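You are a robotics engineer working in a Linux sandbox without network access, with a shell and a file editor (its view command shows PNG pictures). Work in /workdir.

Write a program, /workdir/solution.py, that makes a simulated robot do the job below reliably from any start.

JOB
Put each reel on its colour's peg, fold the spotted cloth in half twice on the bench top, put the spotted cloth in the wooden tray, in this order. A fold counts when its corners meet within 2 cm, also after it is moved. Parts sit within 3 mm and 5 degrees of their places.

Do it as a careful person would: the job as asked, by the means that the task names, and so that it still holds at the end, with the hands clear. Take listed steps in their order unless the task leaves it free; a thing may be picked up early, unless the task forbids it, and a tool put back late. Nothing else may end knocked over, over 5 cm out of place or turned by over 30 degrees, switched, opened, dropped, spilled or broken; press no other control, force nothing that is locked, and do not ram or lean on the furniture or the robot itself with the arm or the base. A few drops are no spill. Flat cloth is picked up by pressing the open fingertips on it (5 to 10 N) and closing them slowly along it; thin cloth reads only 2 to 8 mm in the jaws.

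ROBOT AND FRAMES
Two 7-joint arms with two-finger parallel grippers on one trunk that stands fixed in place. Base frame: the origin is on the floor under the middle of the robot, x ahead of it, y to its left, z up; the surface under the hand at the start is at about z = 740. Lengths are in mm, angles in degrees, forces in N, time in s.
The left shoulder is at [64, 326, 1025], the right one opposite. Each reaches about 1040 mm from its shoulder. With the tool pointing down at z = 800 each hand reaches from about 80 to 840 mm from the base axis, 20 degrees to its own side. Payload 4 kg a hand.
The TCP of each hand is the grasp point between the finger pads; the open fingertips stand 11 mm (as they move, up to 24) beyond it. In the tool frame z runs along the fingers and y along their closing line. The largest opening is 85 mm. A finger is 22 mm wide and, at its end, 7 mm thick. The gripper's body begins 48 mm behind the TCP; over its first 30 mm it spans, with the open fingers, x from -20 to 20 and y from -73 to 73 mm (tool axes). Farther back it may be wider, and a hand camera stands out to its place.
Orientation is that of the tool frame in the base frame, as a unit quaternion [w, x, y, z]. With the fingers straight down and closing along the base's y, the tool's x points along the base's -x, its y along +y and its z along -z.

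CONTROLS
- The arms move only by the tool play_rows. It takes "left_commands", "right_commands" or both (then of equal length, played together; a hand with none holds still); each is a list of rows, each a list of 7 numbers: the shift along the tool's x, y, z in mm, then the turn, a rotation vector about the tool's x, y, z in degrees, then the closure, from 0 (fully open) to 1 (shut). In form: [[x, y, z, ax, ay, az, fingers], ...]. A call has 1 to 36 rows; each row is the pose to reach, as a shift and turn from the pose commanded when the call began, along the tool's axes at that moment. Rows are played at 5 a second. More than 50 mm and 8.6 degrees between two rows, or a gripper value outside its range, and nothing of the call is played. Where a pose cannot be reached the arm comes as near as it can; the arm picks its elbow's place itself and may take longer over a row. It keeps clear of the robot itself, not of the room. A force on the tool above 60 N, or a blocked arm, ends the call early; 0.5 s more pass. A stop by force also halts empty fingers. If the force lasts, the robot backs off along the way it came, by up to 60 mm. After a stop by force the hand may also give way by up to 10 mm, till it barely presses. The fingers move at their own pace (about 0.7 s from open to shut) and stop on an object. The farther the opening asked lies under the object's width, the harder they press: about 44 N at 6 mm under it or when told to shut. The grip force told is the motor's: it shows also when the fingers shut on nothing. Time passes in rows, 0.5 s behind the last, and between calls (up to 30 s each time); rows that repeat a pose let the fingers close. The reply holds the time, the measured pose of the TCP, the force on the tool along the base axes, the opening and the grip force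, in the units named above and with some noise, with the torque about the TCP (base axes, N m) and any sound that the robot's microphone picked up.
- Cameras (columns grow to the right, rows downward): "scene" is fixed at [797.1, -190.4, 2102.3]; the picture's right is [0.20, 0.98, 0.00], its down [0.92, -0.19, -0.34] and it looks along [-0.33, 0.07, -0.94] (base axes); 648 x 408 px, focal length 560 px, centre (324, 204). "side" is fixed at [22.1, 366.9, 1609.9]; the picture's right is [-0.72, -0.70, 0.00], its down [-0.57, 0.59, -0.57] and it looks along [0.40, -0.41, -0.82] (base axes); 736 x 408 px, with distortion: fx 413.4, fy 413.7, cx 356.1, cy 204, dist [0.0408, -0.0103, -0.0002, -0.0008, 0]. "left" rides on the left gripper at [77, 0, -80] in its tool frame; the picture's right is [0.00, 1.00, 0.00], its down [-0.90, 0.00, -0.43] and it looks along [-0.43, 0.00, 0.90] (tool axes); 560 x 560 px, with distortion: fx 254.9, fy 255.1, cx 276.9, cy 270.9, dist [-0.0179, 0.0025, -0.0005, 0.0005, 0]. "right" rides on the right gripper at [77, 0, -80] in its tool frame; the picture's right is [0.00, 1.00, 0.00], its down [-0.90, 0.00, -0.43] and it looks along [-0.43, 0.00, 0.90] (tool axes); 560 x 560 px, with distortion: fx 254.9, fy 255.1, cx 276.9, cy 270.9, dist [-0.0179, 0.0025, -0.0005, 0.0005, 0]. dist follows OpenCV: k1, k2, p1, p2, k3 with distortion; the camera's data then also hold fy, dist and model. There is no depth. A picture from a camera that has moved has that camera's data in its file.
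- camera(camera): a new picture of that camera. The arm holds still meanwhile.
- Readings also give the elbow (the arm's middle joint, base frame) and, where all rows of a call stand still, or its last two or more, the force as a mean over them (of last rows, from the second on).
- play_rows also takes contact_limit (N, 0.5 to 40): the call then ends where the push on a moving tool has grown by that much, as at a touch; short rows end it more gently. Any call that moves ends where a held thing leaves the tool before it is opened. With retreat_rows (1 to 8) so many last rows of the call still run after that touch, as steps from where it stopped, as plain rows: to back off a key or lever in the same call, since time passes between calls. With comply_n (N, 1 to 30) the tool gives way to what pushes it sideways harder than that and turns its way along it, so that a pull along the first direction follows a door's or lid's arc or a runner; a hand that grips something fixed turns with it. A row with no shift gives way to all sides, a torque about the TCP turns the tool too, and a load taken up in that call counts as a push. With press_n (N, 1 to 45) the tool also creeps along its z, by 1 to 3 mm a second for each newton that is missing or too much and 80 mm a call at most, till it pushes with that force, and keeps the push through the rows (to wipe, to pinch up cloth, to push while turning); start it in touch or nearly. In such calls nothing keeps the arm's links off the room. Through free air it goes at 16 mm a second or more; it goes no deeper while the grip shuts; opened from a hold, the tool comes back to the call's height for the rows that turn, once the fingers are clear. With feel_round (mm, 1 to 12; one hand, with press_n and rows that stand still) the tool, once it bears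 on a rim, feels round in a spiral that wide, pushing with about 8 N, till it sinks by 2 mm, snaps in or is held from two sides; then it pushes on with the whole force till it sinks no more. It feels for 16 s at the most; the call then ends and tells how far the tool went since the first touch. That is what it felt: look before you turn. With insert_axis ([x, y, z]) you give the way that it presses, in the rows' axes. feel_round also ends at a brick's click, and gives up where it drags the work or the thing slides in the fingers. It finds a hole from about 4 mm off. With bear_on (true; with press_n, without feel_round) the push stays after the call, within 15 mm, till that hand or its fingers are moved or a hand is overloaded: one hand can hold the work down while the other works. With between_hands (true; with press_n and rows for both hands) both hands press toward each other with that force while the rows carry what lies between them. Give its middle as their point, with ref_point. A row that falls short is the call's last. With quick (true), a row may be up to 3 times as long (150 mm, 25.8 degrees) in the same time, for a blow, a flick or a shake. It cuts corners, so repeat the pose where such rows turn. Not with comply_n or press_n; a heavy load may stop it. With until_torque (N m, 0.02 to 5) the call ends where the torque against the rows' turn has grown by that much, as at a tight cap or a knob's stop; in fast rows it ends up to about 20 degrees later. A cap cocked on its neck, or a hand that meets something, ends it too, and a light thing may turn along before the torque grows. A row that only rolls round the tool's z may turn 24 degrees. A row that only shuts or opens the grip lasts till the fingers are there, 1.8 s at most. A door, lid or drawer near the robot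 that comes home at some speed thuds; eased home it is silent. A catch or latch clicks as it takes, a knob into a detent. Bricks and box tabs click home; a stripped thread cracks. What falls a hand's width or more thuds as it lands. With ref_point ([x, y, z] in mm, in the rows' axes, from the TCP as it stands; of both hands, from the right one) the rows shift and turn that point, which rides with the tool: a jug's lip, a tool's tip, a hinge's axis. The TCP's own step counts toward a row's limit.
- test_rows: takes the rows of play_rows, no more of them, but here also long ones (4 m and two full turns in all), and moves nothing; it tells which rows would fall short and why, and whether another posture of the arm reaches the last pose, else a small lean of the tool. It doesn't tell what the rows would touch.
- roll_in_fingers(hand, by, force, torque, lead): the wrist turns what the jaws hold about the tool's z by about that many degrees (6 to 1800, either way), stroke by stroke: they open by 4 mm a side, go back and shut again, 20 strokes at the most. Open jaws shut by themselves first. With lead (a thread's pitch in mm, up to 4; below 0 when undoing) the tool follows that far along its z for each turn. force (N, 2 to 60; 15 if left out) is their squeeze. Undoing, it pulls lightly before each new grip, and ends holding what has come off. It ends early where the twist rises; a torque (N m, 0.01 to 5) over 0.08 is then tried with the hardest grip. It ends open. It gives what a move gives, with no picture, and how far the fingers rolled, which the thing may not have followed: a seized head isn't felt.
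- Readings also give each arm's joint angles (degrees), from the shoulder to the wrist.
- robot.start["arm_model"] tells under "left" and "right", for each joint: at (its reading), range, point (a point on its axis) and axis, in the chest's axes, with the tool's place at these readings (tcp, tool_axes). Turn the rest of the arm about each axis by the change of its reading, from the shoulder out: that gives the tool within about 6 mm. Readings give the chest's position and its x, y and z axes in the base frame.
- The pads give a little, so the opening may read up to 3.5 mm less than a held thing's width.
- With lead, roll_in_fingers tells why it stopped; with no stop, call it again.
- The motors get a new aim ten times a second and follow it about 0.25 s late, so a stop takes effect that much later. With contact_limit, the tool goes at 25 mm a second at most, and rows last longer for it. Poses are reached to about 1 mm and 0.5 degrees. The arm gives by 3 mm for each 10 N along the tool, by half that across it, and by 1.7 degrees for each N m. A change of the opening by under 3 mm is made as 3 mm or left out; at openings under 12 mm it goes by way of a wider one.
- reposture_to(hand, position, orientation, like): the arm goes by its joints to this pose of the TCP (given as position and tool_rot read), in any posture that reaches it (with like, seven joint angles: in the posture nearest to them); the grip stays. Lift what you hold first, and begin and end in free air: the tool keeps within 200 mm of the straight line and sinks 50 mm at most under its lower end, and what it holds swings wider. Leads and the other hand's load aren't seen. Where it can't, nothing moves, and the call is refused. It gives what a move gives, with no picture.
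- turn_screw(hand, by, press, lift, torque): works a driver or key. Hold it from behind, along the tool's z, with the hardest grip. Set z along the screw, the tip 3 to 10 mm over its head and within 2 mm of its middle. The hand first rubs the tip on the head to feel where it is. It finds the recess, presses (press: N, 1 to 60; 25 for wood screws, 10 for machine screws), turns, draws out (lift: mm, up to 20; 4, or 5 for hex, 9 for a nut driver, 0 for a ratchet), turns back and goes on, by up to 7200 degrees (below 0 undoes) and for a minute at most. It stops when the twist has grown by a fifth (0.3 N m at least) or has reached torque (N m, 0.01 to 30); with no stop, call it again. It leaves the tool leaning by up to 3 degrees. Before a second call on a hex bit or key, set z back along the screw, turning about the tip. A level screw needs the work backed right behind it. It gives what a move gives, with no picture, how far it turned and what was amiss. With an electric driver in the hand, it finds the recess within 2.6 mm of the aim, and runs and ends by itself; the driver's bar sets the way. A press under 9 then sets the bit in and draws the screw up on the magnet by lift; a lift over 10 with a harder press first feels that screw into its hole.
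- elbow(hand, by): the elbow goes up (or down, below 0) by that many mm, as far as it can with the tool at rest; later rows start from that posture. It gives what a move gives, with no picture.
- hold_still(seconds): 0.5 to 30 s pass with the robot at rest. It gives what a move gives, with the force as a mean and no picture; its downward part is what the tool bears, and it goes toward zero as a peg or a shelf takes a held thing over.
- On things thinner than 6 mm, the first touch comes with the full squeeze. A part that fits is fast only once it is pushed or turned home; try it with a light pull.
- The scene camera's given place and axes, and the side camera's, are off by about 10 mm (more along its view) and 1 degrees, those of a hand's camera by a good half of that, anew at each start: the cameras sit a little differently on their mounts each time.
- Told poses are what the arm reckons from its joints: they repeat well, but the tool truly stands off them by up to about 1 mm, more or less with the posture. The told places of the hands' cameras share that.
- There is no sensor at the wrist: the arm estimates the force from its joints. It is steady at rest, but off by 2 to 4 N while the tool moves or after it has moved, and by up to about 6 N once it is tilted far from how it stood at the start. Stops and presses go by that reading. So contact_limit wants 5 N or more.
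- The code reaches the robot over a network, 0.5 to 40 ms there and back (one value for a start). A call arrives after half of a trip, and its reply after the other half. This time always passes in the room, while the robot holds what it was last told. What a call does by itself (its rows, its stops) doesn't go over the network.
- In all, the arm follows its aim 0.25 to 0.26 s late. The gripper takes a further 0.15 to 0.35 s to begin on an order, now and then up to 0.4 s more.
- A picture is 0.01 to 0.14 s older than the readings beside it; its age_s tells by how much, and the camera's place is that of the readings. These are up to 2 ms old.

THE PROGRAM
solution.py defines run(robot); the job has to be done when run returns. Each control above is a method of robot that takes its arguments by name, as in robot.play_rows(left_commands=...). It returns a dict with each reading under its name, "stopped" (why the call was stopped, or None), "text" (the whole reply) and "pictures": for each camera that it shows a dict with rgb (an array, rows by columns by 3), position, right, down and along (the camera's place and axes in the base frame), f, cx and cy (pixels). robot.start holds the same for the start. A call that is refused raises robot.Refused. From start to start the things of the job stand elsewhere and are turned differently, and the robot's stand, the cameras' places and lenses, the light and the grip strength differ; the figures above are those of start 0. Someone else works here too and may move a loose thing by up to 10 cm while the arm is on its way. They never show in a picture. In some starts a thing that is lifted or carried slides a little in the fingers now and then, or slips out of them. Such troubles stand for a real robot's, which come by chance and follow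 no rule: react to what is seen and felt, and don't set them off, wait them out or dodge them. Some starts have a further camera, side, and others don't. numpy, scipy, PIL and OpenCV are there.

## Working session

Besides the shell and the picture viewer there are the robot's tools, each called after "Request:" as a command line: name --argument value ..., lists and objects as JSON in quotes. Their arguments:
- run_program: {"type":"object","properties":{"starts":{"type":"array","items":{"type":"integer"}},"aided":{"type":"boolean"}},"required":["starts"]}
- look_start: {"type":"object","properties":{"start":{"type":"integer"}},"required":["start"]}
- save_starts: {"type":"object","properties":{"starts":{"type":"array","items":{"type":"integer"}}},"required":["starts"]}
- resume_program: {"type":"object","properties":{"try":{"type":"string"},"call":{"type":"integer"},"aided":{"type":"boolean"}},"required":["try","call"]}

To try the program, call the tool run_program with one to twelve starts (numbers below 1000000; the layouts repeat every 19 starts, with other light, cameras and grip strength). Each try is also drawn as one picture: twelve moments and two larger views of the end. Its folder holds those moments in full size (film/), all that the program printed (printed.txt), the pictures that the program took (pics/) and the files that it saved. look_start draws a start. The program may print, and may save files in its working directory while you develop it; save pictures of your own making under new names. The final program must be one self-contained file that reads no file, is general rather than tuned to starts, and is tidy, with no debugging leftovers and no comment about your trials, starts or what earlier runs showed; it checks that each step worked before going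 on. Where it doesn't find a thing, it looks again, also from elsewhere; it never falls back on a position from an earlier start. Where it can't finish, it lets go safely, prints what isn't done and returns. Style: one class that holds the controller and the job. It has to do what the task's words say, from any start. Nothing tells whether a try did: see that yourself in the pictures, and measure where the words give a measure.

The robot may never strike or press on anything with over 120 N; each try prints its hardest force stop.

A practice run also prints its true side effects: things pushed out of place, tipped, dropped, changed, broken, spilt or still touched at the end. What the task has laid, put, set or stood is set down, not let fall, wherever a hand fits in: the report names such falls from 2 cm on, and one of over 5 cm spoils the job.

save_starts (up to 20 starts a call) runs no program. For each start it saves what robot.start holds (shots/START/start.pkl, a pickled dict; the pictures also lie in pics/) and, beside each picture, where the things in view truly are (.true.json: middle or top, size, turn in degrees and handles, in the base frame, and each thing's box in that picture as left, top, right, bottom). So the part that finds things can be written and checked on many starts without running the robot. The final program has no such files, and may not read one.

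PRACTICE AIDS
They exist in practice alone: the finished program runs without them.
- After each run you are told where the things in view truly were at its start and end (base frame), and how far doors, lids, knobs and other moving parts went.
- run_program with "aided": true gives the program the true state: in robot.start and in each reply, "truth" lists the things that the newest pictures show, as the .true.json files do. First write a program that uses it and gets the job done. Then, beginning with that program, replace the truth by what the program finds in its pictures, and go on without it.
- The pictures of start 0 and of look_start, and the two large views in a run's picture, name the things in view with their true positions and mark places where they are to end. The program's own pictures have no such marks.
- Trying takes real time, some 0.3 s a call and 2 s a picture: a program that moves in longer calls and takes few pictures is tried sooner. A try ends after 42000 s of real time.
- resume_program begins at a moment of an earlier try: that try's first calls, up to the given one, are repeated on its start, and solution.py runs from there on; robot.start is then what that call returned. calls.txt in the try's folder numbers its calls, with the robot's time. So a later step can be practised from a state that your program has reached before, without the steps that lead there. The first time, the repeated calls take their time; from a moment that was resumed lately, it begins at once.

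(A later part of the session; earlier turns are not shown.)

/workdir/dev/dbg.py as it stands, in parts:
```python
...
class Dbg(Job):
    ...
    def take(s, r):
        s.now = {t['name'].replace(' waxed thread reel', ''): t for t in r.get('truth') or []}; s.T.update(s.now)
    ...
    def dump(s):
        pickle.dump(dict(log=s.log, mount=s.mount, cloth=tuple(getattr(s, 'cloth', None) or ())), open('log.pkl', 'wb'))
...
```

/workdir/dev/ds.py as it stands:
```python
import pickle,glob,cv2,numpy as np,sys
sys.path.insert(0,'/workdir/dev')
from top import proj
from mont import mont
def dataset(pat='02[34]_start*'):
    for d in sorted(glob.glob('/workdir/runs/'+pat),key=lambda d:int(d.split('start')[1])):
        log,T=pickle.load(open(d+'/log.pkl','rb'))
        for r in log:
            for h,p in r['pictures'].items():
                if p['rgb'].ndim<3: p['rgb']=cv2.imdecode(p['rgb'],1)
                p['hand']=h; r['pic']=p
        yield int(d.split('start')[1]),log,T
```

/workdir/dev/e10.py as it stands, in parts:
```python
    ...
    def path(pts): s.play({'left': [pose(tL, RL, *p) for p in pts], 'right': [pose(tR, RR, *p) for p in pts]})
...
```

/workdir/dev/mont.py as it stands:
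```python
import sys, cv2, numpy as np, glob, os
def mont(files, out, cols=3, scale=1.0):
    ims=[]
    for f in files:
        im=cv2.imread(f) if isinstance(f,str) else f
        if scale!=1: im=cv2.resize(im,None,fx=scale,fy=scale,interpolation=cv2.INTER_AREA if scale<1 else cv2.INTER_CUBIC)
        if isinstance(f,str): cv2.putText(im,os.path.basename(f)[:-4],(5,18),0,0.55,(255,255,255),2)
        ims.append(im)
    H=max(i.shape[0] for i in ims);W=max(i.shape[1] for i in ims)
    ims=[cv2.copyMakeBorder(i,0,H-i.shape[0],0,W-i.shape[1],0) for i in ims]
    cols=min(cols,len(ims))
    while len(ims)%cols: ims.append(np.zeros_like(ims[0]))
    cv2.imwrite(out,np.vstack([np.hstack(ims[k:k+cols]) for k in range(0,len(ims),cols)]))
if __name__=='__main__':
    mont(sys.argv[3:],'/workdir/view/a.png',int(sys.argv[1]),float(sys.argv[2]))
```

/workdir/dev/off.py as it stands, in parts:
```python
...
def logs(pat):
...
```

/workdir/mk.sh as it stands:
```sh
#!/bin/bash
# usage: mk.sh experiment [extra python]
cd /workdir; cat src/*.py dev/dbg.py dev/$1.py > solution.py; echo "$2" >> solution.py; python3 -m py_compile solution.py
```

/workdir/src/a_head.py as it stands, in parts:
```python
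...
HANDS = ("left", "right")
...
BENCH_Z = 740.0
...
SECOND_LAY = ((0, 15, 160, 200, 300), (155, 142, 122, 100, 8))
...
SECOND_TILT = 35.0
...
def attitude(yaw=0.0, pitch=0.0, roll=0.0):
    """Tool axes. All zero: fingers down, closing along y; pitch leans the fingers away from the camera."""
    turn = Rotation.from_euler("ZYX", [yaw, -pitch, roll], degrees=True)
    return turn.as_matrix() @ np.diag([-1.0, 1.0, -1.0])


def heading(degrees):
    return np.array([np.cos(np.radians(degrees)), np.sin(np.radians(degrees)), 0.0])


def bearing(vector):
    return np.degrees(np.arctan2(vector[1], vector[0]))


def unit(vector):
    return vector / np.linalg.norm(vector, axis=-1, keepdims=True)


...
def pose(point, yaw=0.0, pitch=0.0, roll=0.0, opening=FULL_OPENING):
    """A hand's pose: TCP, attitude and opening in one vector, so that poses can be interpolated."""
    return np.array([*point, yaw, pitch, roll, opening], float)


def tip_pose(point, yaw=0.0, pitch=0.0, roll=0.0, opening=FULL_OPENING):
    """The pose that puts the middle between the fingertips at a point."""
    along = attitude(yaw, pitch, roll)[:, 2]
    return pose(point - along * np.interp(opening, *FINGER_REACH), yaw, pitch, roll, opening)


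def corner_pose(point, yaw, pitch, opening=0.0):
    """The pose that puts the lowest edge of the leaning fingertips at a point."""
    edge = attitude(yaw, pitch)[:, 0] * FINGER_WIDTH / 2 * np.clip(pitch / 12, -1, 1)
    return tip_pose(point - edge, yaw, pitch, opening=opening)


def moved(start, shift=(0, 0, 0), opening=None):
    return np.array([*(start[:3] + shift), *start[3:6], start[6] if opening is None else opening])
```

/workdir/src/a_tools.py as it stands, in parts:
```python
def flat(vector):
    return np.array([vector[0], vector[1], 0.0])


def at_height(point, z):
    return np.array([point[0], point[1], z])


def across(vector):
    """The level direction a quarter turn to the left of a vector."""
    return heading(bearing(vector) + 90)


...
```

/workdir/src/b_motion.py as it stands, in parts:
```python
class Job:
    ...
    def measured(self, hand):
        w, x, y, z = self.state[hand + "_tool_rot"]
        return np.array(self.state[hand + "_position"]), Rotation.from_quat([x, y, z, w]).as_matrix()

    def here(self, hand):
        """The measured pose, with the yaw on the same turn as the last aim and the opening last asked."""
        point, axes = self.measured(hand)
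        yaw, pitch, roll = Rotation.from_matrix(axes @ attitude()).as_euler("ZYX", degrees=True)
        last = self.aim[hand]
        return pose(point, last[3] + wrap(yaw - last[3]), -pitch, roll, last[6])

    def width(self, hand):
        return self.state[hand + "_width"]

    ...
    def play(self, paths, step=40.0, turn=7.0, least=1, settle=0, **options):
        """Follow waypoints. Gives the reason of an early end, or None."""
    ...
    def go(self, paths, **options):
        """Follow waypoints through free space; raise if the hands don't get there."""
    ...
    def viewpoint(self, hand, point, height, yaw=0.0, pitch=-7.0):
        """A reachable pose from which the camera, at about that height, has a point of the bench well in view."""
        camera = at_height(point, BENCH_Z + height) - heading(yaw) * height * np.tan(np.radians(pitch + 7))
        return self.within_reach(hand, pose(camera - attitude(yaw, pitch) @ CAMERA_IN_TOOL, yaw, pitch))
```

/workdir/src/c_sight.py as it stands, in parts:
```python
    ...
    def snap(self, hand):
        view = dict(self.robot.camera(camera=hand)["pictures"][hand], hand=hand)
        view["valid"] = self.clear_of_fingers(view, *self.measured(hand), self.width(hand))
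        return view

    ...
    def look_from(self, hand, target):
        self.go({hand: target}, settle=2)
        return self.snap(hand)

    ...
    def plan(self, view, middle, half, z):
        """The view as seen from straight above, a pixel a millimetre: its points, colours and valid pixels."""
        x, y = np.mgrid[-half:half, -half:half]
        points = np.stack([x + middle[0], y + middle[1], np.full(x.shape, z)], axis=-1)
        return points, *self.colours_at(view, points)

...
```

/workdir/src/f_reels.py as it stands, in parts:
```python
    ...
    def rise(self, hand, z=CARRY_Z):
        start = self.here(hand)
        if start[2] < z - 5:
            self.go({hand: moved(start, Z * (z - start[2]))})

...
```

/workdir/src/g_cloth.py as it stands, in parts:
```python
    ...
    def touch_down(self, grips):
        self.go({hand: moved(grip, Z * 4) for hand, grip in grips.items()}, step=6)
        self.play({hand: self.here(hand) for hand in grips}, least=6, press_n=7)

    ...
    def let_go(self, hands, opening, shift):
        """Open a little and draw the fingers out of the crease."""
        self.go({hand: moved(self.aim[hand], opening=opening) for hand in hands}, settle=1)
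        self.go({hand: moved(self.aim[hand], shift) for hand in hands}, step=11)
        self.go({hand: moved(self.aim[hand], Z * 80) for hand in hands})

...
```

```bash
cd /workdir && cat > dev/x_c.py <<'EOF'
P = dict(W=30, IN=10, TILT=35, RT=30, OVER=0, ZEND=10, H=85, YIN=3)
def run(robot):
    s = Dbg(robot); s.aim['left'] = pose([0,0,0], 90); s.aim['right'] = pose([0,0,0], -90); s.note = lambda *a: None
    def st(tag):
        s.take(robot.camera(camera='scene')); T = s.T['spotted cloth']; C = np.array(T['own_corners']).astype(int)
        print(tag, (C - [*C0, 740]).tolist(), s.width('left'), s.width('right')); return C, np.array(T['corners'])
    s.take(robot.camera(camera='scene')); C0 = np.array(s.T['spotted cloth']['own_corners'])[1, :2].astype(int)
    C, B = st('start')
    W, TILT, RT = P['W'], P['TILT'], P['RT']
    left = unit(flat(B[3] - B[2])); yaw = bearing(left); ahead = -across(left)
    a = at_height(C[2] - ahead * (P['IN'] + W / 2) - left * P['YIN'], 740); b = a - left * (np.linalg.norm(flat(B[3] - B[2])) - P['YIN'] - 4)
    def both(a, b, w=0): return {'left': corner_pose(a, yaw, -TILT, w), 'right': corner_pose(b, yaw - 180, -RT, w)}
    grips = both(a, b, W)
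    s.go({h: [moved(g, Z * 130), moved(g, Z * 22)] for h, g in grips.items()}, settle=1)
    s.touch_down(grips)
    s.play({hand: moved(s.here(hand), opening=0) for hand in grips}, least=5, press_n=7)
    for _ in range(3):
        s.go({hand: moved(s.here(hand), Z * 2, 0) for hand in grips}, settle=3)
        if min(s.state[hand + "_grip_force"] for hand in grips) > 9: break
    st('pinched')
    def follow(way, **k): s.go({h: [both(a + d, b + d)[h] for d in way] for h in HANDS}, **k)
    D = flat(C[1] - C[2]) + ahead * (2 * (P['IN'] + W / 2) + W / 2 - P['OVER'] - 7)
    way = [D * (1 - np.cos(t)) / 2 + Z * (P['ZEND'] + P['H'] * np.sin(t)) for t in np.linspace(0.3, np.pi, 14)]
    follow(way[:6], step=20); st('up'); s.snap('left'); s.snap('right')
    follow(way[6:], step=20, settle=2); st('down'); s.snap('left'); s.snap('right')
    s.go({h: moved(s.aim[h], opening=30) for h in HANDS}, settle=2); st('open'); s.snap('left')
    s.go({h: moved(s.aim[h], -ahead * 45 + Z * 4) for h in HANDS}, step=8); st('brushed')
    s.go({h: moved(s.aim[h], Z * 80, 85) for h in HANDS}, step=20); st('end'); s.snap('left'); s.snap('right')
    s.dump()
EOF
cat > dev/all.py <<'EOF'
import sys; sys.path.insert(0,'/workdir/dev')
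from off import *
from mont import mont
ims=[v['rgb'][60:460,80:480,::-1].copy() for n,s,L in logs(sys.argv[1]) for v in L]
if len(sys.argv)>2: ims=[ims[i] for i in eval(sys.argv[2])]
mont(ims,'/workdir/view/a.png',4,1)
EOF
./mk.sh x_c
```

```text
(no output)
```

Request:
resume_program --try "039_start3" --call 68 --aided true

```text
start 3: the program ran to its end; ended at 142 s after 25 calls; force stops 0; side effects: none; picture: runs/047_start3/film.png
truly, at the start (base frame, mm): red waxed thread reel middle [385.0, 145.0, 769.0], turned -90.0 degrees; yellow waxed thread reel middle [543.0, 57.0, 760.0], turned -76.0 degrees; blue waxed thread reel middle [217.0, 138.0, 754.0], turned -93.0 degrees; green waxed thread reel middle [313.0, 200.0, 760.0], turned -44.0 degrees; black waxed thread reel middle [444.0, 145.0, 769.0], turned -90.0 degrees; spotted cloth middle [462.0, -204.0, 741.0], its own corners [[321.0, -5.0, 741.0], [295.0, -366.0, 741.0], [594.0, -396.0, 741.0], [620.0, -35.0, 742.0]], 100% lying open; bench top top [585.0, -255.0, 740.0], turned -90.0 degrees; sewing tray top [384.0, -513.0, 745.0], turned -85.0 degrees; reel stand middle [385.0, 60.0, 771.0], turned -90.0 degrees; reel board middle [385.0, 100.0, 747.0], turned -90.0 degrees; wooden tray middle [384.0, -513.0, 752.0], turned -85.0 degrees
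truly, at the end (base frame, mm): red waxed thread reel middle [385.0, 145.0, 769.0], turned -90.0 degrees; yellow waxed thread reel middle [543.0, 57.0, 760.0], turned -76.0 degrees; blue waxed thread reel middle [217.0, 138.0, 754.0], turned -93.0 degrees; green waxed thread reel middle [313.0, 200.0, 760.0], turned -44.0 degrees; black waxed thread reel middle [444.0, 145.0, 769.0], turned -90.0 degrees; spotted cloth middle [346.0, -262.0, 747.0], its own corners [[276.0, -169.0, 743.0], [281.0, -178.0, 741.0], [427.0, -258.0, 755.0], [297.0, -178.0, 752.0]], 25% lying open; bench top top [585.0, -255.0, 740.0], turned -90.0 degrees; sewing tray top [384.0, -513.0, 745.0], turned -85.0 degrees; wooden tray middle [384.0, -513.0, 752.0], turned -85.0 degrees; reel stand middle [385.0, 60.0, 771.0], turned -90.0 degrees; reel board middle [385.0, 100.0, 747.0], turned -90.0 degrees
start [[-6, 6, 3], [0, 0, 1], [301, 2, 1], [294, 2, 4]] 85.1 85.1
pinched [[8, -2, 3], [12, -10, 1], [288, -3, 0], [278, -2, 1]] 1.9 2.2
up [[9, 1, 3], [14, -9, 1], [258, -82, 1], [175, 3, 91]] 1.9 2.2
down [[13, -3, 10], [17, -10, 1], [161, -90, 9], [34, 2, 11]] 1.9 2.2
open [[11, 0, 3], [16, -10, 1], [164, -87, 10], [36, -10, 7]] 30.0 30.3
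brushed [[11, 0, 3], [16, -9, 1], [162, -89, 15], [32, -9, 13]] 30.0 30.3
end [[11, 0, 3], [16, -9, 1], [162, -89, 15], [32, -9, 12]] 85.1 85.1
```

```bash
cd /workdir && python3 dev/all.py '047*'
```

```text
(no output)
```

View /workdir/view/a.png

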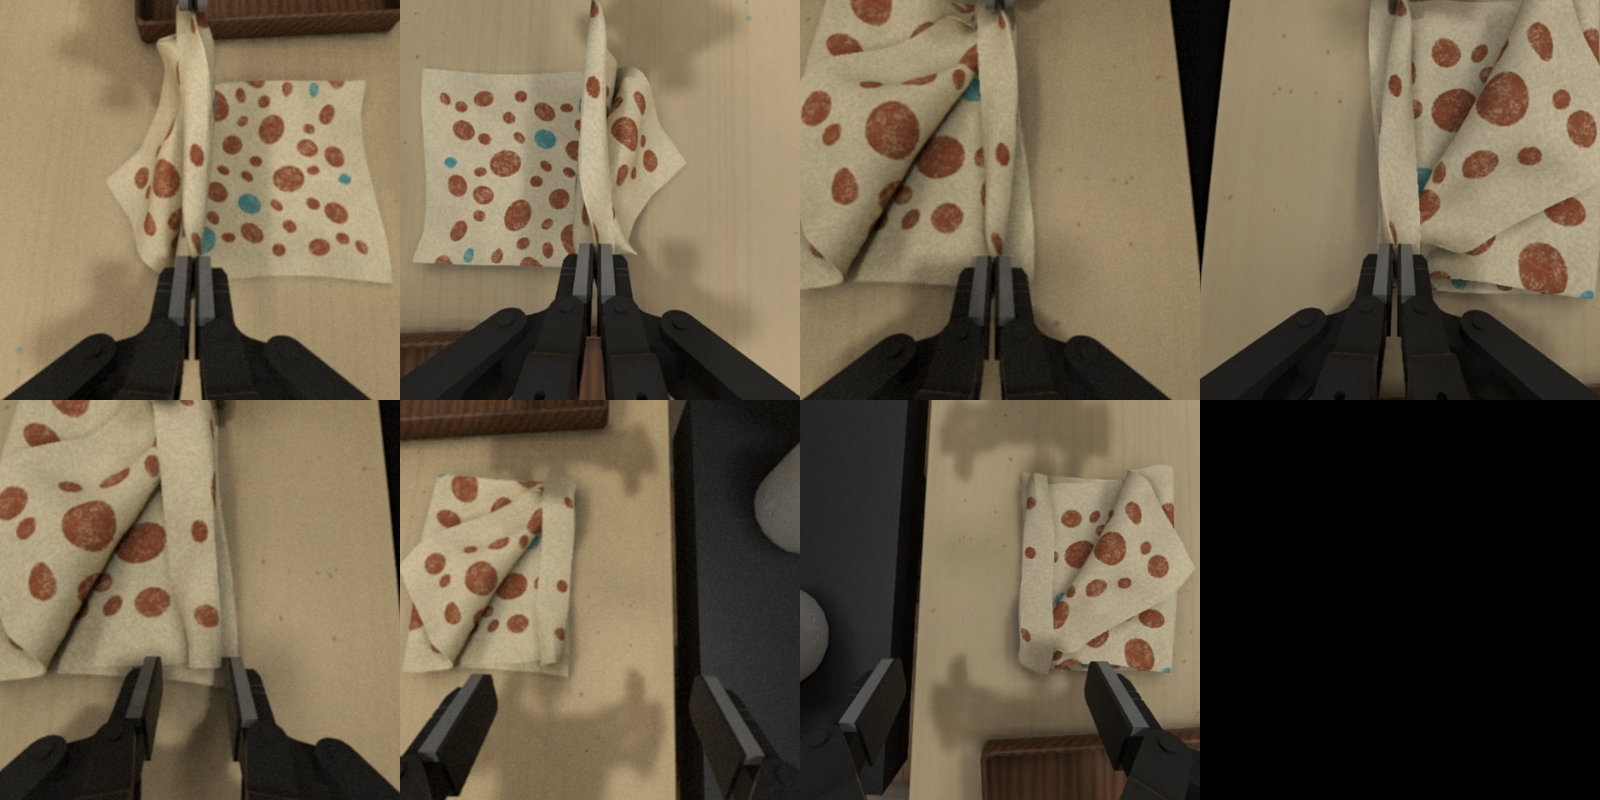

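```bash
cd /workdir && cat runs/035_start0/printed.txt runs/035_start1/printed.txt | cut -c1-400; cat > dev/x_r.py <<'EOF'
def setup(robot, w=85):
    s = Dbg(robot); s.aim['left'] = pose([0,0,0], 90, opening=w); s.aim['right'] = pose([0,0,0], -90, opening=w); s.note = lambda *a: None
    for h in HANDS: s.aim[h] = s.here(h)
    def st(tag):
        s.take(robot.camera(camera='scene')); T = s.T['spotted cloth']; C = np.array(T['own_corners']).astype(int)
        g = max(np.linalg.norm(a - b) for a, b in combinations(C, 2))
        print(tag, round(g), str((C[[0, 2, 3]] - C[1]).tolist()).replace(' ', ''), C[1], int(T['top_z'] - 740)); return C, np.array(T['corners'])
    return s, st
def top(s, C, back=(60, -70)):
    s.go({'left': [moved(s.here('left'), Z * 60), pose([450, 200, 1000], 90)]})
    s.rise('right'); s.look_from('right', s.viewpoint('right', C[1] + [*back, 0], 190, -90))
def run(robot):
    s, st = setup(robot, 0)
    def tip(h):
        p, R = s.measured(h); return p + R[:, 2] * 24 - R[:, 0] * 11
    ends = {h: at_height(tip(h), 740) for h in HANDS}; print(ends)
    middle, half = (ends["left"] + ends["right"]) / 2, np.linalg.norm(ends["left"] - ends["right"]) / 2
    start = np.array([300, -25 - half, BENCH_Z])
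    def follow(way, **options):
        s.go({"left": [corner_pose(point + half * heading(yaw), yaw, -SECOND_TILT) for point, yaw in way],
              "right": [corner_pose(point - half * heading(yaw), yaw - 180, -12) for point, yaw in way]}, **options)
    st('pinched')
    topz = SECOND_LAY[1][0]
    follow([(middle + Z * topz, bearing(ends["left"] - ends["right"]))], step=15, settle=3); st('hang')
    follow([(start + Z * (topz + 3), 90)], step=25, settle=3); st('hang2')
    follow([(start + X * d + Z * np.interp(d, *SECOND_LAY), 90) for d in np.linspace(15, SECOND_LAY[0][-1], 20)], step=30); st('laid')
    s.let_go(HANDS, 22, Z * 37 + X * 25); C, B = st('end')
    top(s, C); s.dump()
EOF
./mk.sh x_r
```

```text
tray [-4.9 -0.5] -0.2 0.62 ends [142.2 160.2] l [ 0.9 -0.3] 24 r [0.2 1. ] 46 2.0/2.4 2.0/2.4 2.0/2.4 2.0/2.4 
F 1 gaps [10, 8] top-bottom [[-7, 7], [-7, 0]] est err [[-2, 1], [-18, -1], [-19, 23], [-2, 3]]
ends [82.  87.3] l [1.6 2.2] 46 r [0.7 0.8] 55 2.8/6.0 2.8/2.4 2.8/2.4 2.8/2.4 tray [-5.  -0.8] -0.0 0.62 
F 2 gaps [8, 3, 29, 23, 30, 22] top-bottom [[-1, 8], [-1, 1]] far-near [[18, -22], [18, -15]] est err [[13, 1], [-14, 39], [20, 15], [-1, 2]]
r [ 3.6 -7.3] 14 4.4 4.0 
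F 2 gaps [8, 9, 25, 21, 27, 18] top-bottom [[-7, 3], [-2, -7]] far-near [[24, 0], [19, 10]] est err [[-25, -4], [-118, -143], [59, 78], [-3, 4]]
DONE [[-104, 54, -6], [-97, 51, -4], [-78, 61, -3], [-80, 54, 2]]
tray [-2.3 -3.8] -0.2 0.6 ends [143.  159.8] l [0.1 1.3] 22 r [0.1 0.1] 38 2.4/2.4 2.4/2.4 2.4/2.4 2.4/2.4 
F 1 gaps [10, 8] top-bottom [[-7, 7], [-7, 0]] est err [[1, -2], [-12, 0], [-14, 20], [0, 1]]
ends [82.3 86.9] l [-0.1  1.5] 45 r [-0.  -0.1] 55 3.2/6.0 3.2/3.2 3.2/3.2 3.2/3.2 tray [-2.1 -3.6] -0.3 0.59 
F 2 gaps [16, 11, 42, 38, 50, 28] top-bottom [[-3, 16], [-10, 3]] far-near [[25, -33], [32, -20]] est err [[15, 2], [-74, 79], [52, -13], [2, 1]]
r [ 1.1 -1.5] 16 3.6 3.2 
F 2 gaps [13, 23, 51, 35, 43, 39] top-bottom [[-12, 3], [14, -17]] far-near [[50, 6], [24, 26]] est err [[-109, -69], [-96, -396], [-2, 149], [0, -1]]
DONE [[-104, 45, -6], [-92, 42, -4], [-68, 68, -6], [-54, 51, 1]]
```

Request:
resume_program --try "039_start3" --call 76 --aided true

```text
start 3: the program ran to its end; ended at 153 s after 14 calls; force stops 0; side effects: none; picture: runs/048_start3/film.png
truly, at the start (base frame, mm): red waxed thread reel middle [385.0, 145.0, 769.0], turned -90.0 degrees; yellow waxed thread reel middle [543.0, 57.0, 760.0], turned -76.0 degrees; blue waxed thread reel middle [217.0, 138.0, 754.0], turned -93.0 degrees; green waxed thread reel middle [313.0, 200.0, 760.0], turned -44.0 degrees; black waxed thread reel middle [444.0, 145.0, 769.0], turned -90.0 degrees; spotted cloth middle [462.0, -204.0, 741.0], its own corners [[321.0, -5.0, 741.0], [295.0, -366.0, 741.0], [594.0, -396.0, 741.0], [620.0, -35.0, 742.0]], 100% lying open; bench top top [585.0, -255.0, 740.0], turned -90.0 degrees; sewing tray top [384.0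, -513.0, 745.0], turned -85.0 degrees; reel stand middle [385.0, 60.0, 771.0], turned -90.0 degrees; reel board middle [385.0, 100.0, 747.0], turned -90.0 degrees; wooden tray middle [384.0, -513.0, 752.0], turned -85.0 degrees
truly, at the end (base frame, mm): red waxed thread reel middle [385.0, 145.0, 769.0], turned -90.0 degrees; yellow waxed thread reel middle [543.0, 57.0, 760.0], turned -76.0 degrees; blue waxed thread reel middle [217.0, 138.0, 754.0], turned -93.0 degrees; green waxed thread reel middle [313.0, 200.0, 760.0], turned -44.0 degrees; black waxed thread reel middle [444.0, 145.0, 769.0], turned -90.0 degrees; spotted cloth middle [544.0, -109.0, 744.0], its own corners [[469.0, -8.0, 741.0], [467.0, -22.0, 741.0], [471.0, -31.0, 741.0], [496.0, -22.0, 741.0]], 28% lying open; bench top top [585.0, -255.0, 740.0], turned -90.0 degrees; sewing tray top [384.0, -513.0, 745.0], turned -85.0 degrees; reel stand middle [385.0, 60.0, 771.0], turned -90.0 degrees; reel board middle [385.0, 100.0, 747.0], turned -90.0 degrees; wooden tray middle [384.0, -513.0, 752.0], turned -85.0 degrees
{'left': array([ 411.6, -169.3,  740. ]), 'right': array([ 418.2, -336.9,  740. ])}
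pinched 268 [[-3,9,2],[265,4,0],[258,4,3]] [ 281 -170  741] 27
hang 37 [[-12,15,7],[2,-5,-1],[20,-4,10]] [ 409 -165  762] 173
hang2 46 [[-10,16,8],[1,-5,0],[32,-2,11]] [288 -22 766] 178
laid 30 [[2,14,0],[4,-10,0],[29,0,0]] [467 -22 741] 30
end 30 [[2,14,0],[4,-9,0],[29,0,0]] [467 -22 741] 22
```

```bash
cd /workdir && cat > dev/pk.py <<'EOF'
import sys; sys.path.insert(0,'/workdir/dev')
from off import *
from mont import mont
def over(s,v,half=115,sc=2.0):
    C=np.array(v['truth']['spotted cloth']['own_corners']); m=np.array(v['truth']['spotted cloth']['centre'])
    P,rgb,valid=s.plan(v,m,half,m[2]); im=cv2.resize(((rgb-30)*1.45).clip(0,255).astype(np.uint8)[:,:,::-1],None,fx=sc,fy=sc,interpolation=cv2.INTER_CUBIC)
    px=lambda p:tuple(((p[1::-1]-P[0,0,1::-1]+.5)*sc).astype(int).tolist())
    for k,p in enumerate(C): cv2.putText(im,str(k),px(p),0,0.4,(255,0,0),1); cv2.circle(im,px(p),1,(255,0,0),-1)
    return im
ims=[]
for n,s,L in logs(sys.argv[1]):
    ims+=[over(s,L[i]) for i in (eval(sys.argv[2]) if len(sys.argv)>2 else range(len(L))) if -len(L)<=i<len(L)]
mont(ims,'/workdir/view/a.png',4,1)
EOF
python3 dev/pk.py '048*'
```

```text
(no output)
```

View /workdir/view/a.png

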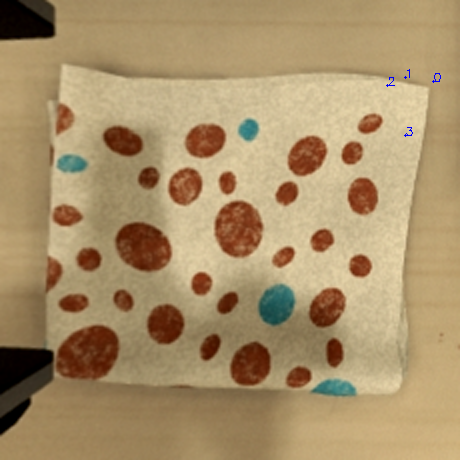

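```bash
cd /workdir && python3 - <<'EOF'
t=open('dev/x_r.py').read()
i=t.index('def run(robot)')
open('dev/lib.py','w').write(t[:i]+'''def holder(s):
    def tip(h):
        p, R = s.measured(h); return p + R[:, 2] * 24 - R[:, 0] * 11
    ends = {h: at_height(tip(h), 740) for h in HANDS}
    middle, half = (ends["left"] + ends["right"]) / 2, np.linalg.norm(ends["left"] - ends["right"]) / 2
    def follow(way, spread=0, **options):
        s.go({"left": [corner_pose(point + (half + spread) * heading(yaw), yaw, -SECOND_TILT) for point, yaw in way],
              "right": [corner_pose(point - half * heading(yaw), yaw - 180, -12) for point, yaw in way]}, **options)
    return middle, half, bearing(ends["left"] - ends["right"]), follow
''')
open('dev/x_r.py','w').write('''def run(robot):
    s, st = setup(robot, 0); middle, half, yaw, follow = holder(s)
    start = np.array([300, -25 - half, BENCH_Z])
    def pics(): s.snap('left'); s.snap('right')
    follow([(middle + Z * 60, yaw)], step=15, settle=3); st('low'); pics()
    follow([(middle + Z * 155, yaw)], step=15, settle=3); st('hang'); pics()
    follow([(start + Z * 158, 90)], step=25, settle=3); st('hang2'); pics()
    for a, b in ((15, 160), (175, 200), (215, 250)):
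        follow([(start + X * d + Z * np.interp(d, *SECOND_LAY), 90) for d in np.arange(a, b + 1, 14)], step=30); st(b); pics()
    s.dump()
''')
EOF
sed -i 's#dev/dbg.py dev/\$1.py#dev/dbg.py dev/lib.py dev/$1.py#' mk.sh; ./mk.sh x_r
```

```text
(no output)
```

Request:
resume_program --try "039_start3" --call 76 --aided true

```text
start 3: the program ran to its end; ended at 146 s after 24 calls; force stops 0; side effects: cover cloth is still touched; picture: runs/049_start3/film.png
truly, at the start (base frame, mm): red waxed thread reel middle [385.0, 145.0, 769.0], turned -90.0 degrees; yellow waxed thread reel middle [543.0, 57.0, 760.0], turned -76.0 degrees; blue waxed thread reel middle [217.0, 138.0, 754.0], turned -93.0 degrees; green waxed thread reel middle [313.0, 200.0, 760.0], turned -44.0 degrees; black waxed thread reel middle [444.0, 145.0, 769.0], turned -90.0 degrees; spotted cloth middle [462.0, -204.0, 741.0], its own corners [[321.0, -5.0, 741.0], [295.0, -366.0, 741.0], [594.0, -396.0, 741.0], [620.0, -35.0, 742.0]], 100% lying open; bench top top [585.0, -255.0, 740.0], turned -90.0 degrees; sewing tray top [384.0, -513.0, 745.0], turned -85.0 degrees; reel stand middle [385.0, 60.0, 771.0], turned -90.0 degrees; reel board middle [385.0, 100.0, 747.0], turned -90.0 degrees; wooden tray middle [384.0, -513.0, 752.0], turned -85.0 degrees
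truly, at the end (base frame, mm): red waxed thread reel middle [385.0, 145.0, 769.0], turned -90.0 degrees; yellow waxed thread reel middle [543.0, 57.0, 760.0], turned -76.0 degrees; blue waxed thread reel middle [217.0, 138.0, 754.0], turned -93.0 degrees; green waxed thread reel middle [313.0, 200.0, 760.0], turned -44.0 degrees; black waxed thread reel middle [444.0, 145.0, 769.0], turned -90.0 degrees; spotted cloth middle [504.0, -108.0, 764.0], its own corners [[444.0, -4.0, 741.0], [439.0, -18.0, 741.0], [444.0, -27.0, 741.0], [473.0, -19.0, 741.0]], 22% lying open; bench top top [585.0, -255.0, 740.0], turned -90.0 degrees; sewing tray top [384.0, -513.0, 745.0], turned -85.0 degrees; reel stand middle [385.0, 60.0, 771.0], turned -90.0 degrees; reel board middle [385.0, 100.0, 747.0], turned -90.0 degrees; wooden tray middle [384.0, -513.0, 752.0], turned -85.0 degrees
low 212 [[-2,9,2],[210,-3,0],[203,-3,3]] [ 310 -163  741] 80
hang 38 [[-2,15,6],[1,-5,0],[32,-1,14]] [ 406 -167  762] 175
hang2 37 [[4,15,6],[1,-4,0],[35,-1,13]] [290 -23 766] 178
160 47 [[4,15,3],[3,-8,0],[47,-2,4]] [417 -20 741] 142
200 34 [[6,15,1],[3,-8,0],[34,-2,0]] [436 -17 741] 126
250 34 [[5,14,0],[5,-9,0],[34,-1,0]] [439 -18 741] 81
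```

```bash
cd /workdir && python3 dev/all.py '049*'
```

```text
(no output)
```

View /workdir/view/a.png

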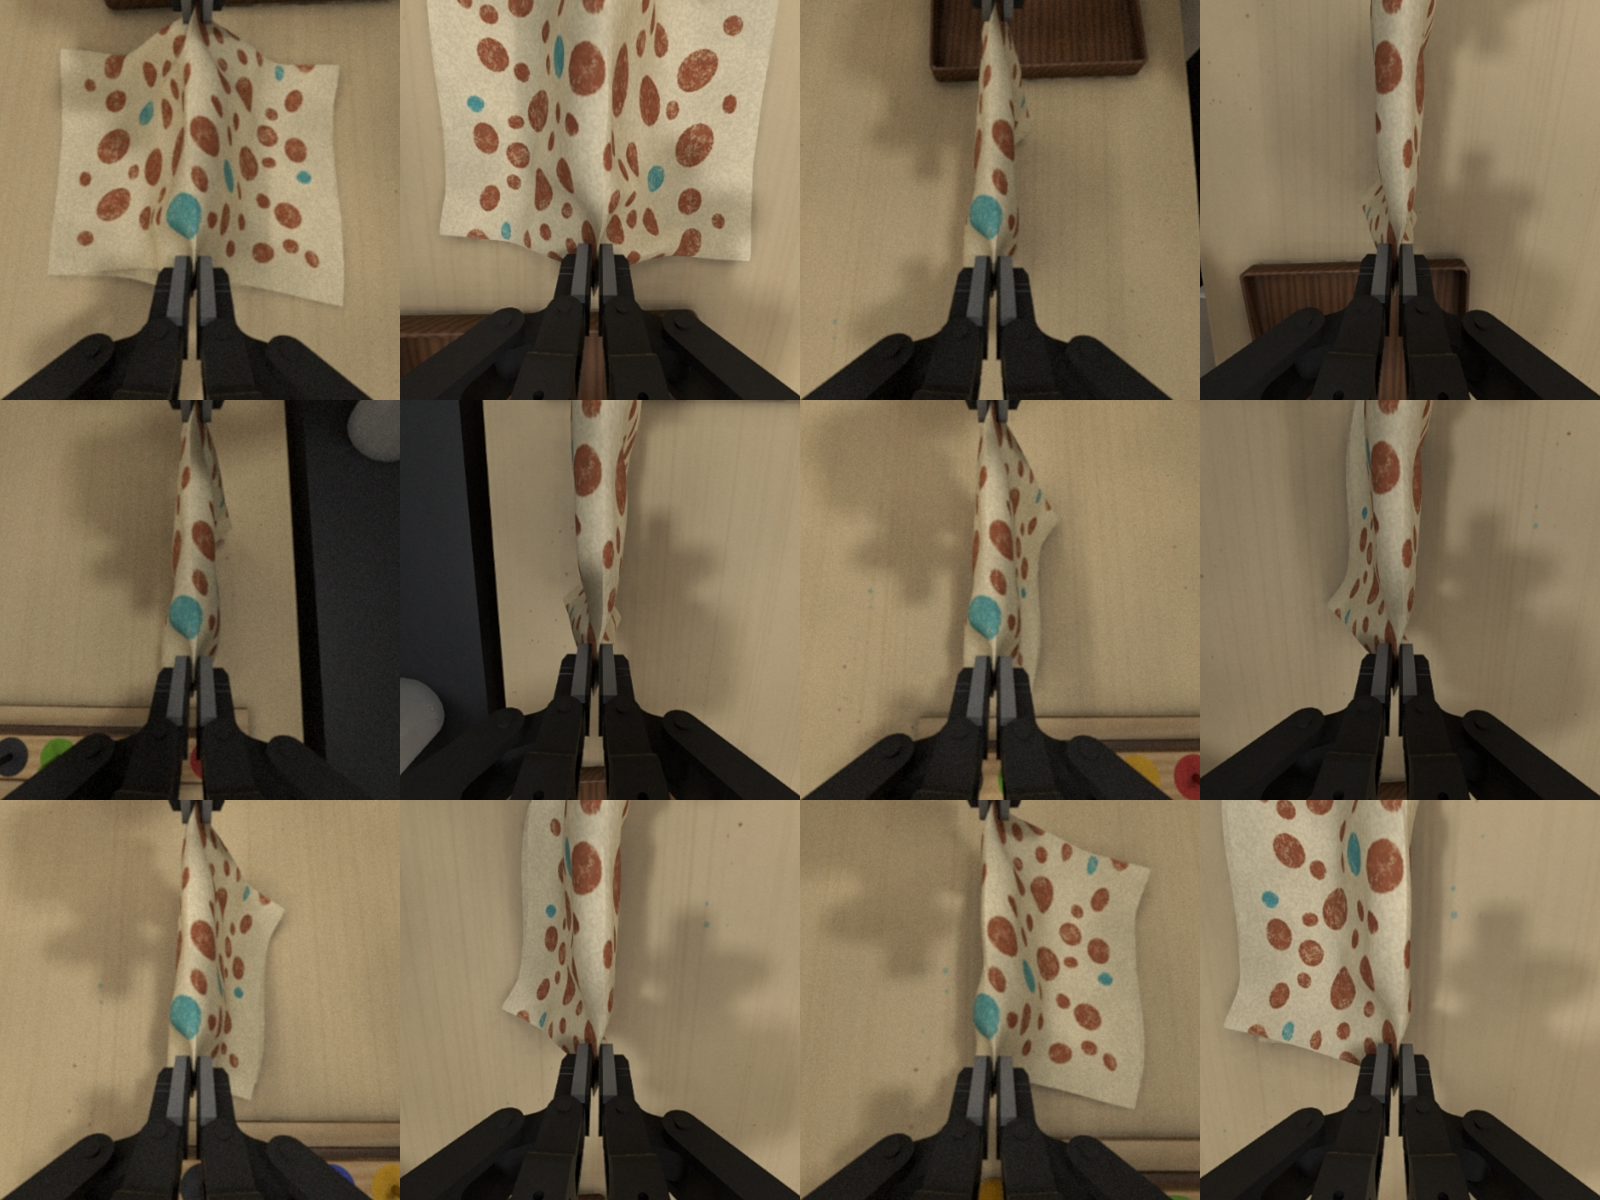

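```bash
cd /workdir && for d in runs/041* runs/039*; do echo -n "$(basename $d) "; tr '\n' ' ' < $d/printed.txt | cut -c1-230; echo; done; python3 dev/pk.py '041*' '(-1,)'
```

```text
041_start0 4 1.1 35 6 | 2.0/2.4  F 1 [10, 7] t-b [[-7,7],[-6,3]] e [-2.2  2.2] prot [4.3 6.9] 2.8/5.2 2.8/5.6  F 2 (36, 24) t-b [[4,5],[-32,11]] f-n [[-35,-2],[1,-8]] 

041_start1 7 0.2 35 6 | 2.4/2.4  F 1 [15, 12] t-b [[-13,8],[-11,4]] e [-1.8  1.5] prot [1.8 5.1] 3.6/2.8  F 2 (22, 24) t-b [[7,2],[-13,-5]] f-n [[-19,-9],[1,-2]] 

041_start11 7 0.2 20 3 | 2.4/2.4  F 1 [10, 8] t-b [[-8,6],[-7,0]] e [1.1 0.7] prot [5.5 8.8] 3.6/3.6 3.2/3.6 3.6/3.6  F 2 (29, 22) t-b [[1,4],[-27,10]] f-n [[-26,2],[2,-4]] 

041_start12 4 1.1 0 14 | 2.3/2.3  F 1 [10, 9] t-b [[-8,6],[-8,0]] e [-0.2  2.5] prot [5.4 8.7] 2.3/0.0 TROUBLE the cloth is not in the fingers 

041_start13 7 0.2 0 14 | 1.9/2.2  F 1 [11, 10] t-b [[-9,7],[-9,2]] e [-2.3  3.4] prot [3.6 6.4] 2.2/0.0 TROUBLE the cloth is not in the fingers 

041_start2 4 1.1 20 3 | 2.5/6.0 2.5/2.5  F 1 [9, 6] t-b [[-7,6],[-5,1]] e [-0.3 -0.8] prot [4.3 7.7] 3.5/3.5 4.0/4.0  F 2 (33, 21) t-b [[7,4],[-24,14]] f-n [[-32,4],[-1,-6]] 

041_start3 7 0.2 20 3 | 2.2/2.2  F 1 [10, 8] t-b [[-7,7],[-7,0]] e [-1.6  1.9] prot [4.6 7.7] 3.3/4.1 3.3/3.7 3.3/4.1  F 2 (32, 22) t-b [[-1,5],[-30,10]] f-n [[-29,-2],[0,-7]] 

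041_start5 4 1.1 0 14 | 2.3/2.3  F 1 [9, 8] t-b [[-6,6],[-7,0]] e [-0.1  2.3] prot [4.7 8. ] 2.3/3.6 TROUBLE a move ended early (stopped in row 11 (left hand): the force on the tool passed its limit at 62 N (the readings are from after the s

041_start6 7 0.2 0 14 | 2.0/2.4  F 1 [10, 6] t-b [[-5,8],[-5,0]] e [1.9 2. ] prot [4.1 7.7] 2.4/4.1 TROUBLE a move ended early (stopped in row 13 (left hand): the arm was blocked (hand on the other arm); the commanded pose is now the measure

041_start7 4 1.1 35 6 | 2.5/2.5  F 1 [10, 8] t-b [[-7,7],[-7,1]] e [ 1.1 -0. ] prot [5. 8.] 2.9/4.0  F 2 (23, 30) t-b [[-5,13],[-20,8]] f-n [[-16,-6],[-1,-1]] 

041_start8 7 0.2 35 6 | 2.4/2.4  F 1 [9, 7] t-b [[-6,6],[-6,0]] e [2.3 1.4] prot [4.6 8.3] 3.2/4.1 3.5/4.3  F 2 (23, 20) t-b [[5,5],[-6,-1]] f-n [[-21,5],[-10,11]] 

041_start9 4 1.1 20 3 | 2.2/1.5 2.2/1.9  F 1 [15, 15] t-b [[-14,4],[-13,7]] e [-20.3  -8.1] prot [2.1 4.8] 3.0/1.9  F 2 (27, 24) t-b [[5,3],[-9,12]] f-n [[-25,8],[-11,-1]] 

039_start0 {'SECOND_TWIST': 1.5} 2.0/2.4 2.4/2.4  F 1 [10, 7] t-b [[-7,7],[-6,0]] prot [2.3 5.9] 2.4/3.2  F 2 [22, 9, 42, 28, 47, 21] t-b [[-9,20],[-5,4]] f-n [[27,-31],[23,-15]] 

039_start1 {'SECOND_TWIST': 1.5} 2.4/2.4  F 1 [12, 9] t-b [[-8,9],[-8,2]] prot [2.4 6.7] 2.0/3.6 2.0/3.2 2.0/3.6  F 2 [23, 4, 25, 5, 24, 8] t-b [[-15,17],[-2,-1]] f-n [[11,-21],[-2,-3]] 

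039_start18 {'SECOND_TWIST': 1.5} 2.3/2.3  F 1 [11, 9] t-b [[-8,8],[-8,0]] prot [4.4 7.8] 3.6/4.0  F 2 [30, 10, 24, 3, 31, 10] t-b [[-20,22],[-8,4]] f-n [[12,-20],[0,-2]] 

039_start2 {'SECOND_TWIST': 1.5} 2.5/2.5  F 1 [9, 6] t-b [[-7,6],[-5,1]] prot [4.4 8.8] 3.5/4.0 3.5/3.5 3.2/3.5 3.5/4.0  F 2 [21, 7, 24, 6, 27, 7] t-b [[-10,19],[-5,2]] f-n [[8,-22],[3,-5]] 

039_start3 {'SECOND_TWIST': 1.5} 2.2/2.2  F 1 [9, 8] t-b [[-6,6],[-7,0]] prot [4.4 7.9] 3.3/3.7  F 2 [22, 9, 23, 4, 26, 9] t-b [[-12,19],[-8,1]] f-n [[5,-21],[1,-3]] 

039_start5 {'SECOND_TWIST': 3} 2.3/2.3  F 1 [10, 10] t-b [[-8,5],[-9,1]] prot [4.5 8.2] 2.9/2.9  F 2 [14, 22, 40, 55, 60, 33] t-b [[5,13],[-17,13]] f-n [[21,-34],[43,-34]] 

039_start6 {'SECOND_TWIST': 3} 2.4/2.4 2.0/2.4  F 1 [9, 9] t-b [[-7,6],[-8,0]] prot [5.8 8.5] 2.8/2.4  F 2 [5, 13, 18, 1, 6, 14] t-b [[3,4],[-12,-4]] f-n [[-15,-8],[0,0]] 

039_start7 {'SECOND_TWIST': 3} 2.5/2.5  F 1 [9, 7] t-b [[-6,6],[-6,0]] prot [5.6 8.6] 3.2/3.6  F 2 [6, 28, 30, 5, 10, 26] t-b [[4,4],[-25,12]] f-n [[-29,3],[0,-5]] 
```

View /workdir/view/a.png

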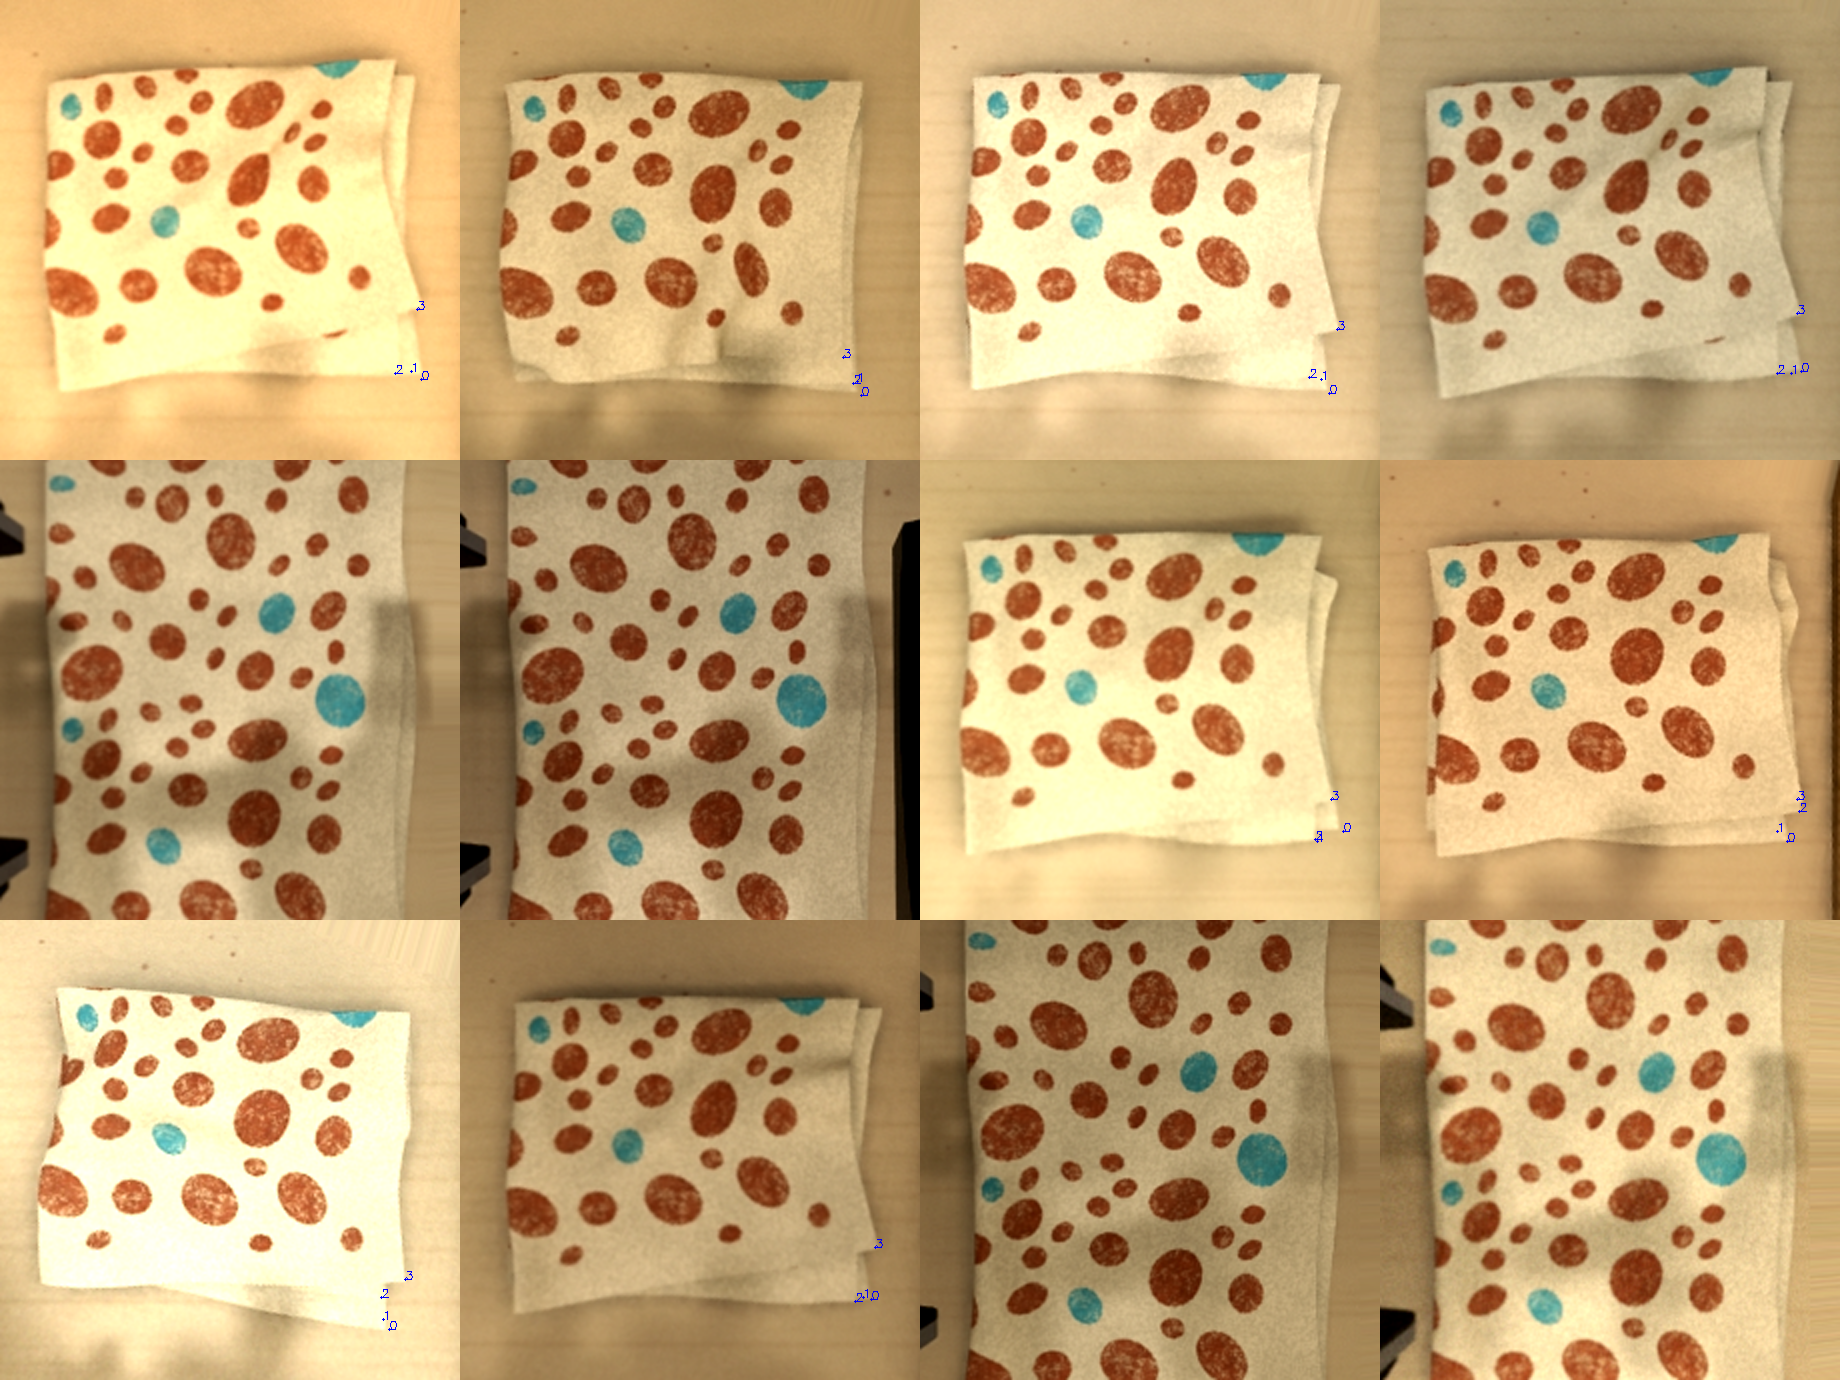

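```bash
cd /workdir && cat > dev/x_p.py <<'EOF'
P = dict(W=55, D=25, ROLL=1.5, N=7, REP=2)
def run(robot):
    s, st = setup(robot)
    s.aim['right'] = pose([0,0,0], -90); s.aim['right'] = s.here('right')
    C, B = st('start')
    for k in range(P['REP']):
        W, D = P['W'], P['D']
        low = C[:3].mean(0)
        a = np.array([C[:3, 0].min() - 8, C[:3, 1].min() - 13, 744.])
        grip = tip_pose(a - X * W / 2, -90, 0, P['ROLL'], W)
        R = attitude(*grip[3:6]); print('far finger lower by', -(R[:, 1] * np.sign(R[0, 1]) * W)[2])
        s.go({'right': [moved(grip, Z * 100), moved(grip, Z * 22)]}, settle=1)
        s.go({'right': moved(grip, Z * 4)}, step=6)
        s.play({'right': s.here('right')}, least=6, press_n=P['N']); st('pressed'); s.snap('right')
        s.play({'right': moved(s.here('right'), X * D / 2, W - D)}, least=8, press_n=P['N']); st('closed'); s.snap('right')
        s.go({'right': moved(s.here('right'), Z * 40)}, step=8); C, B = st('up')
        s.go({'right': moved(s.here('right'), Z * 60, 85)}); s.snap('right')
        P['D'] = 12; P['W'] = 45
    s.dump()
EOF
./mk.sh x_p
```

```text
(no output)
```

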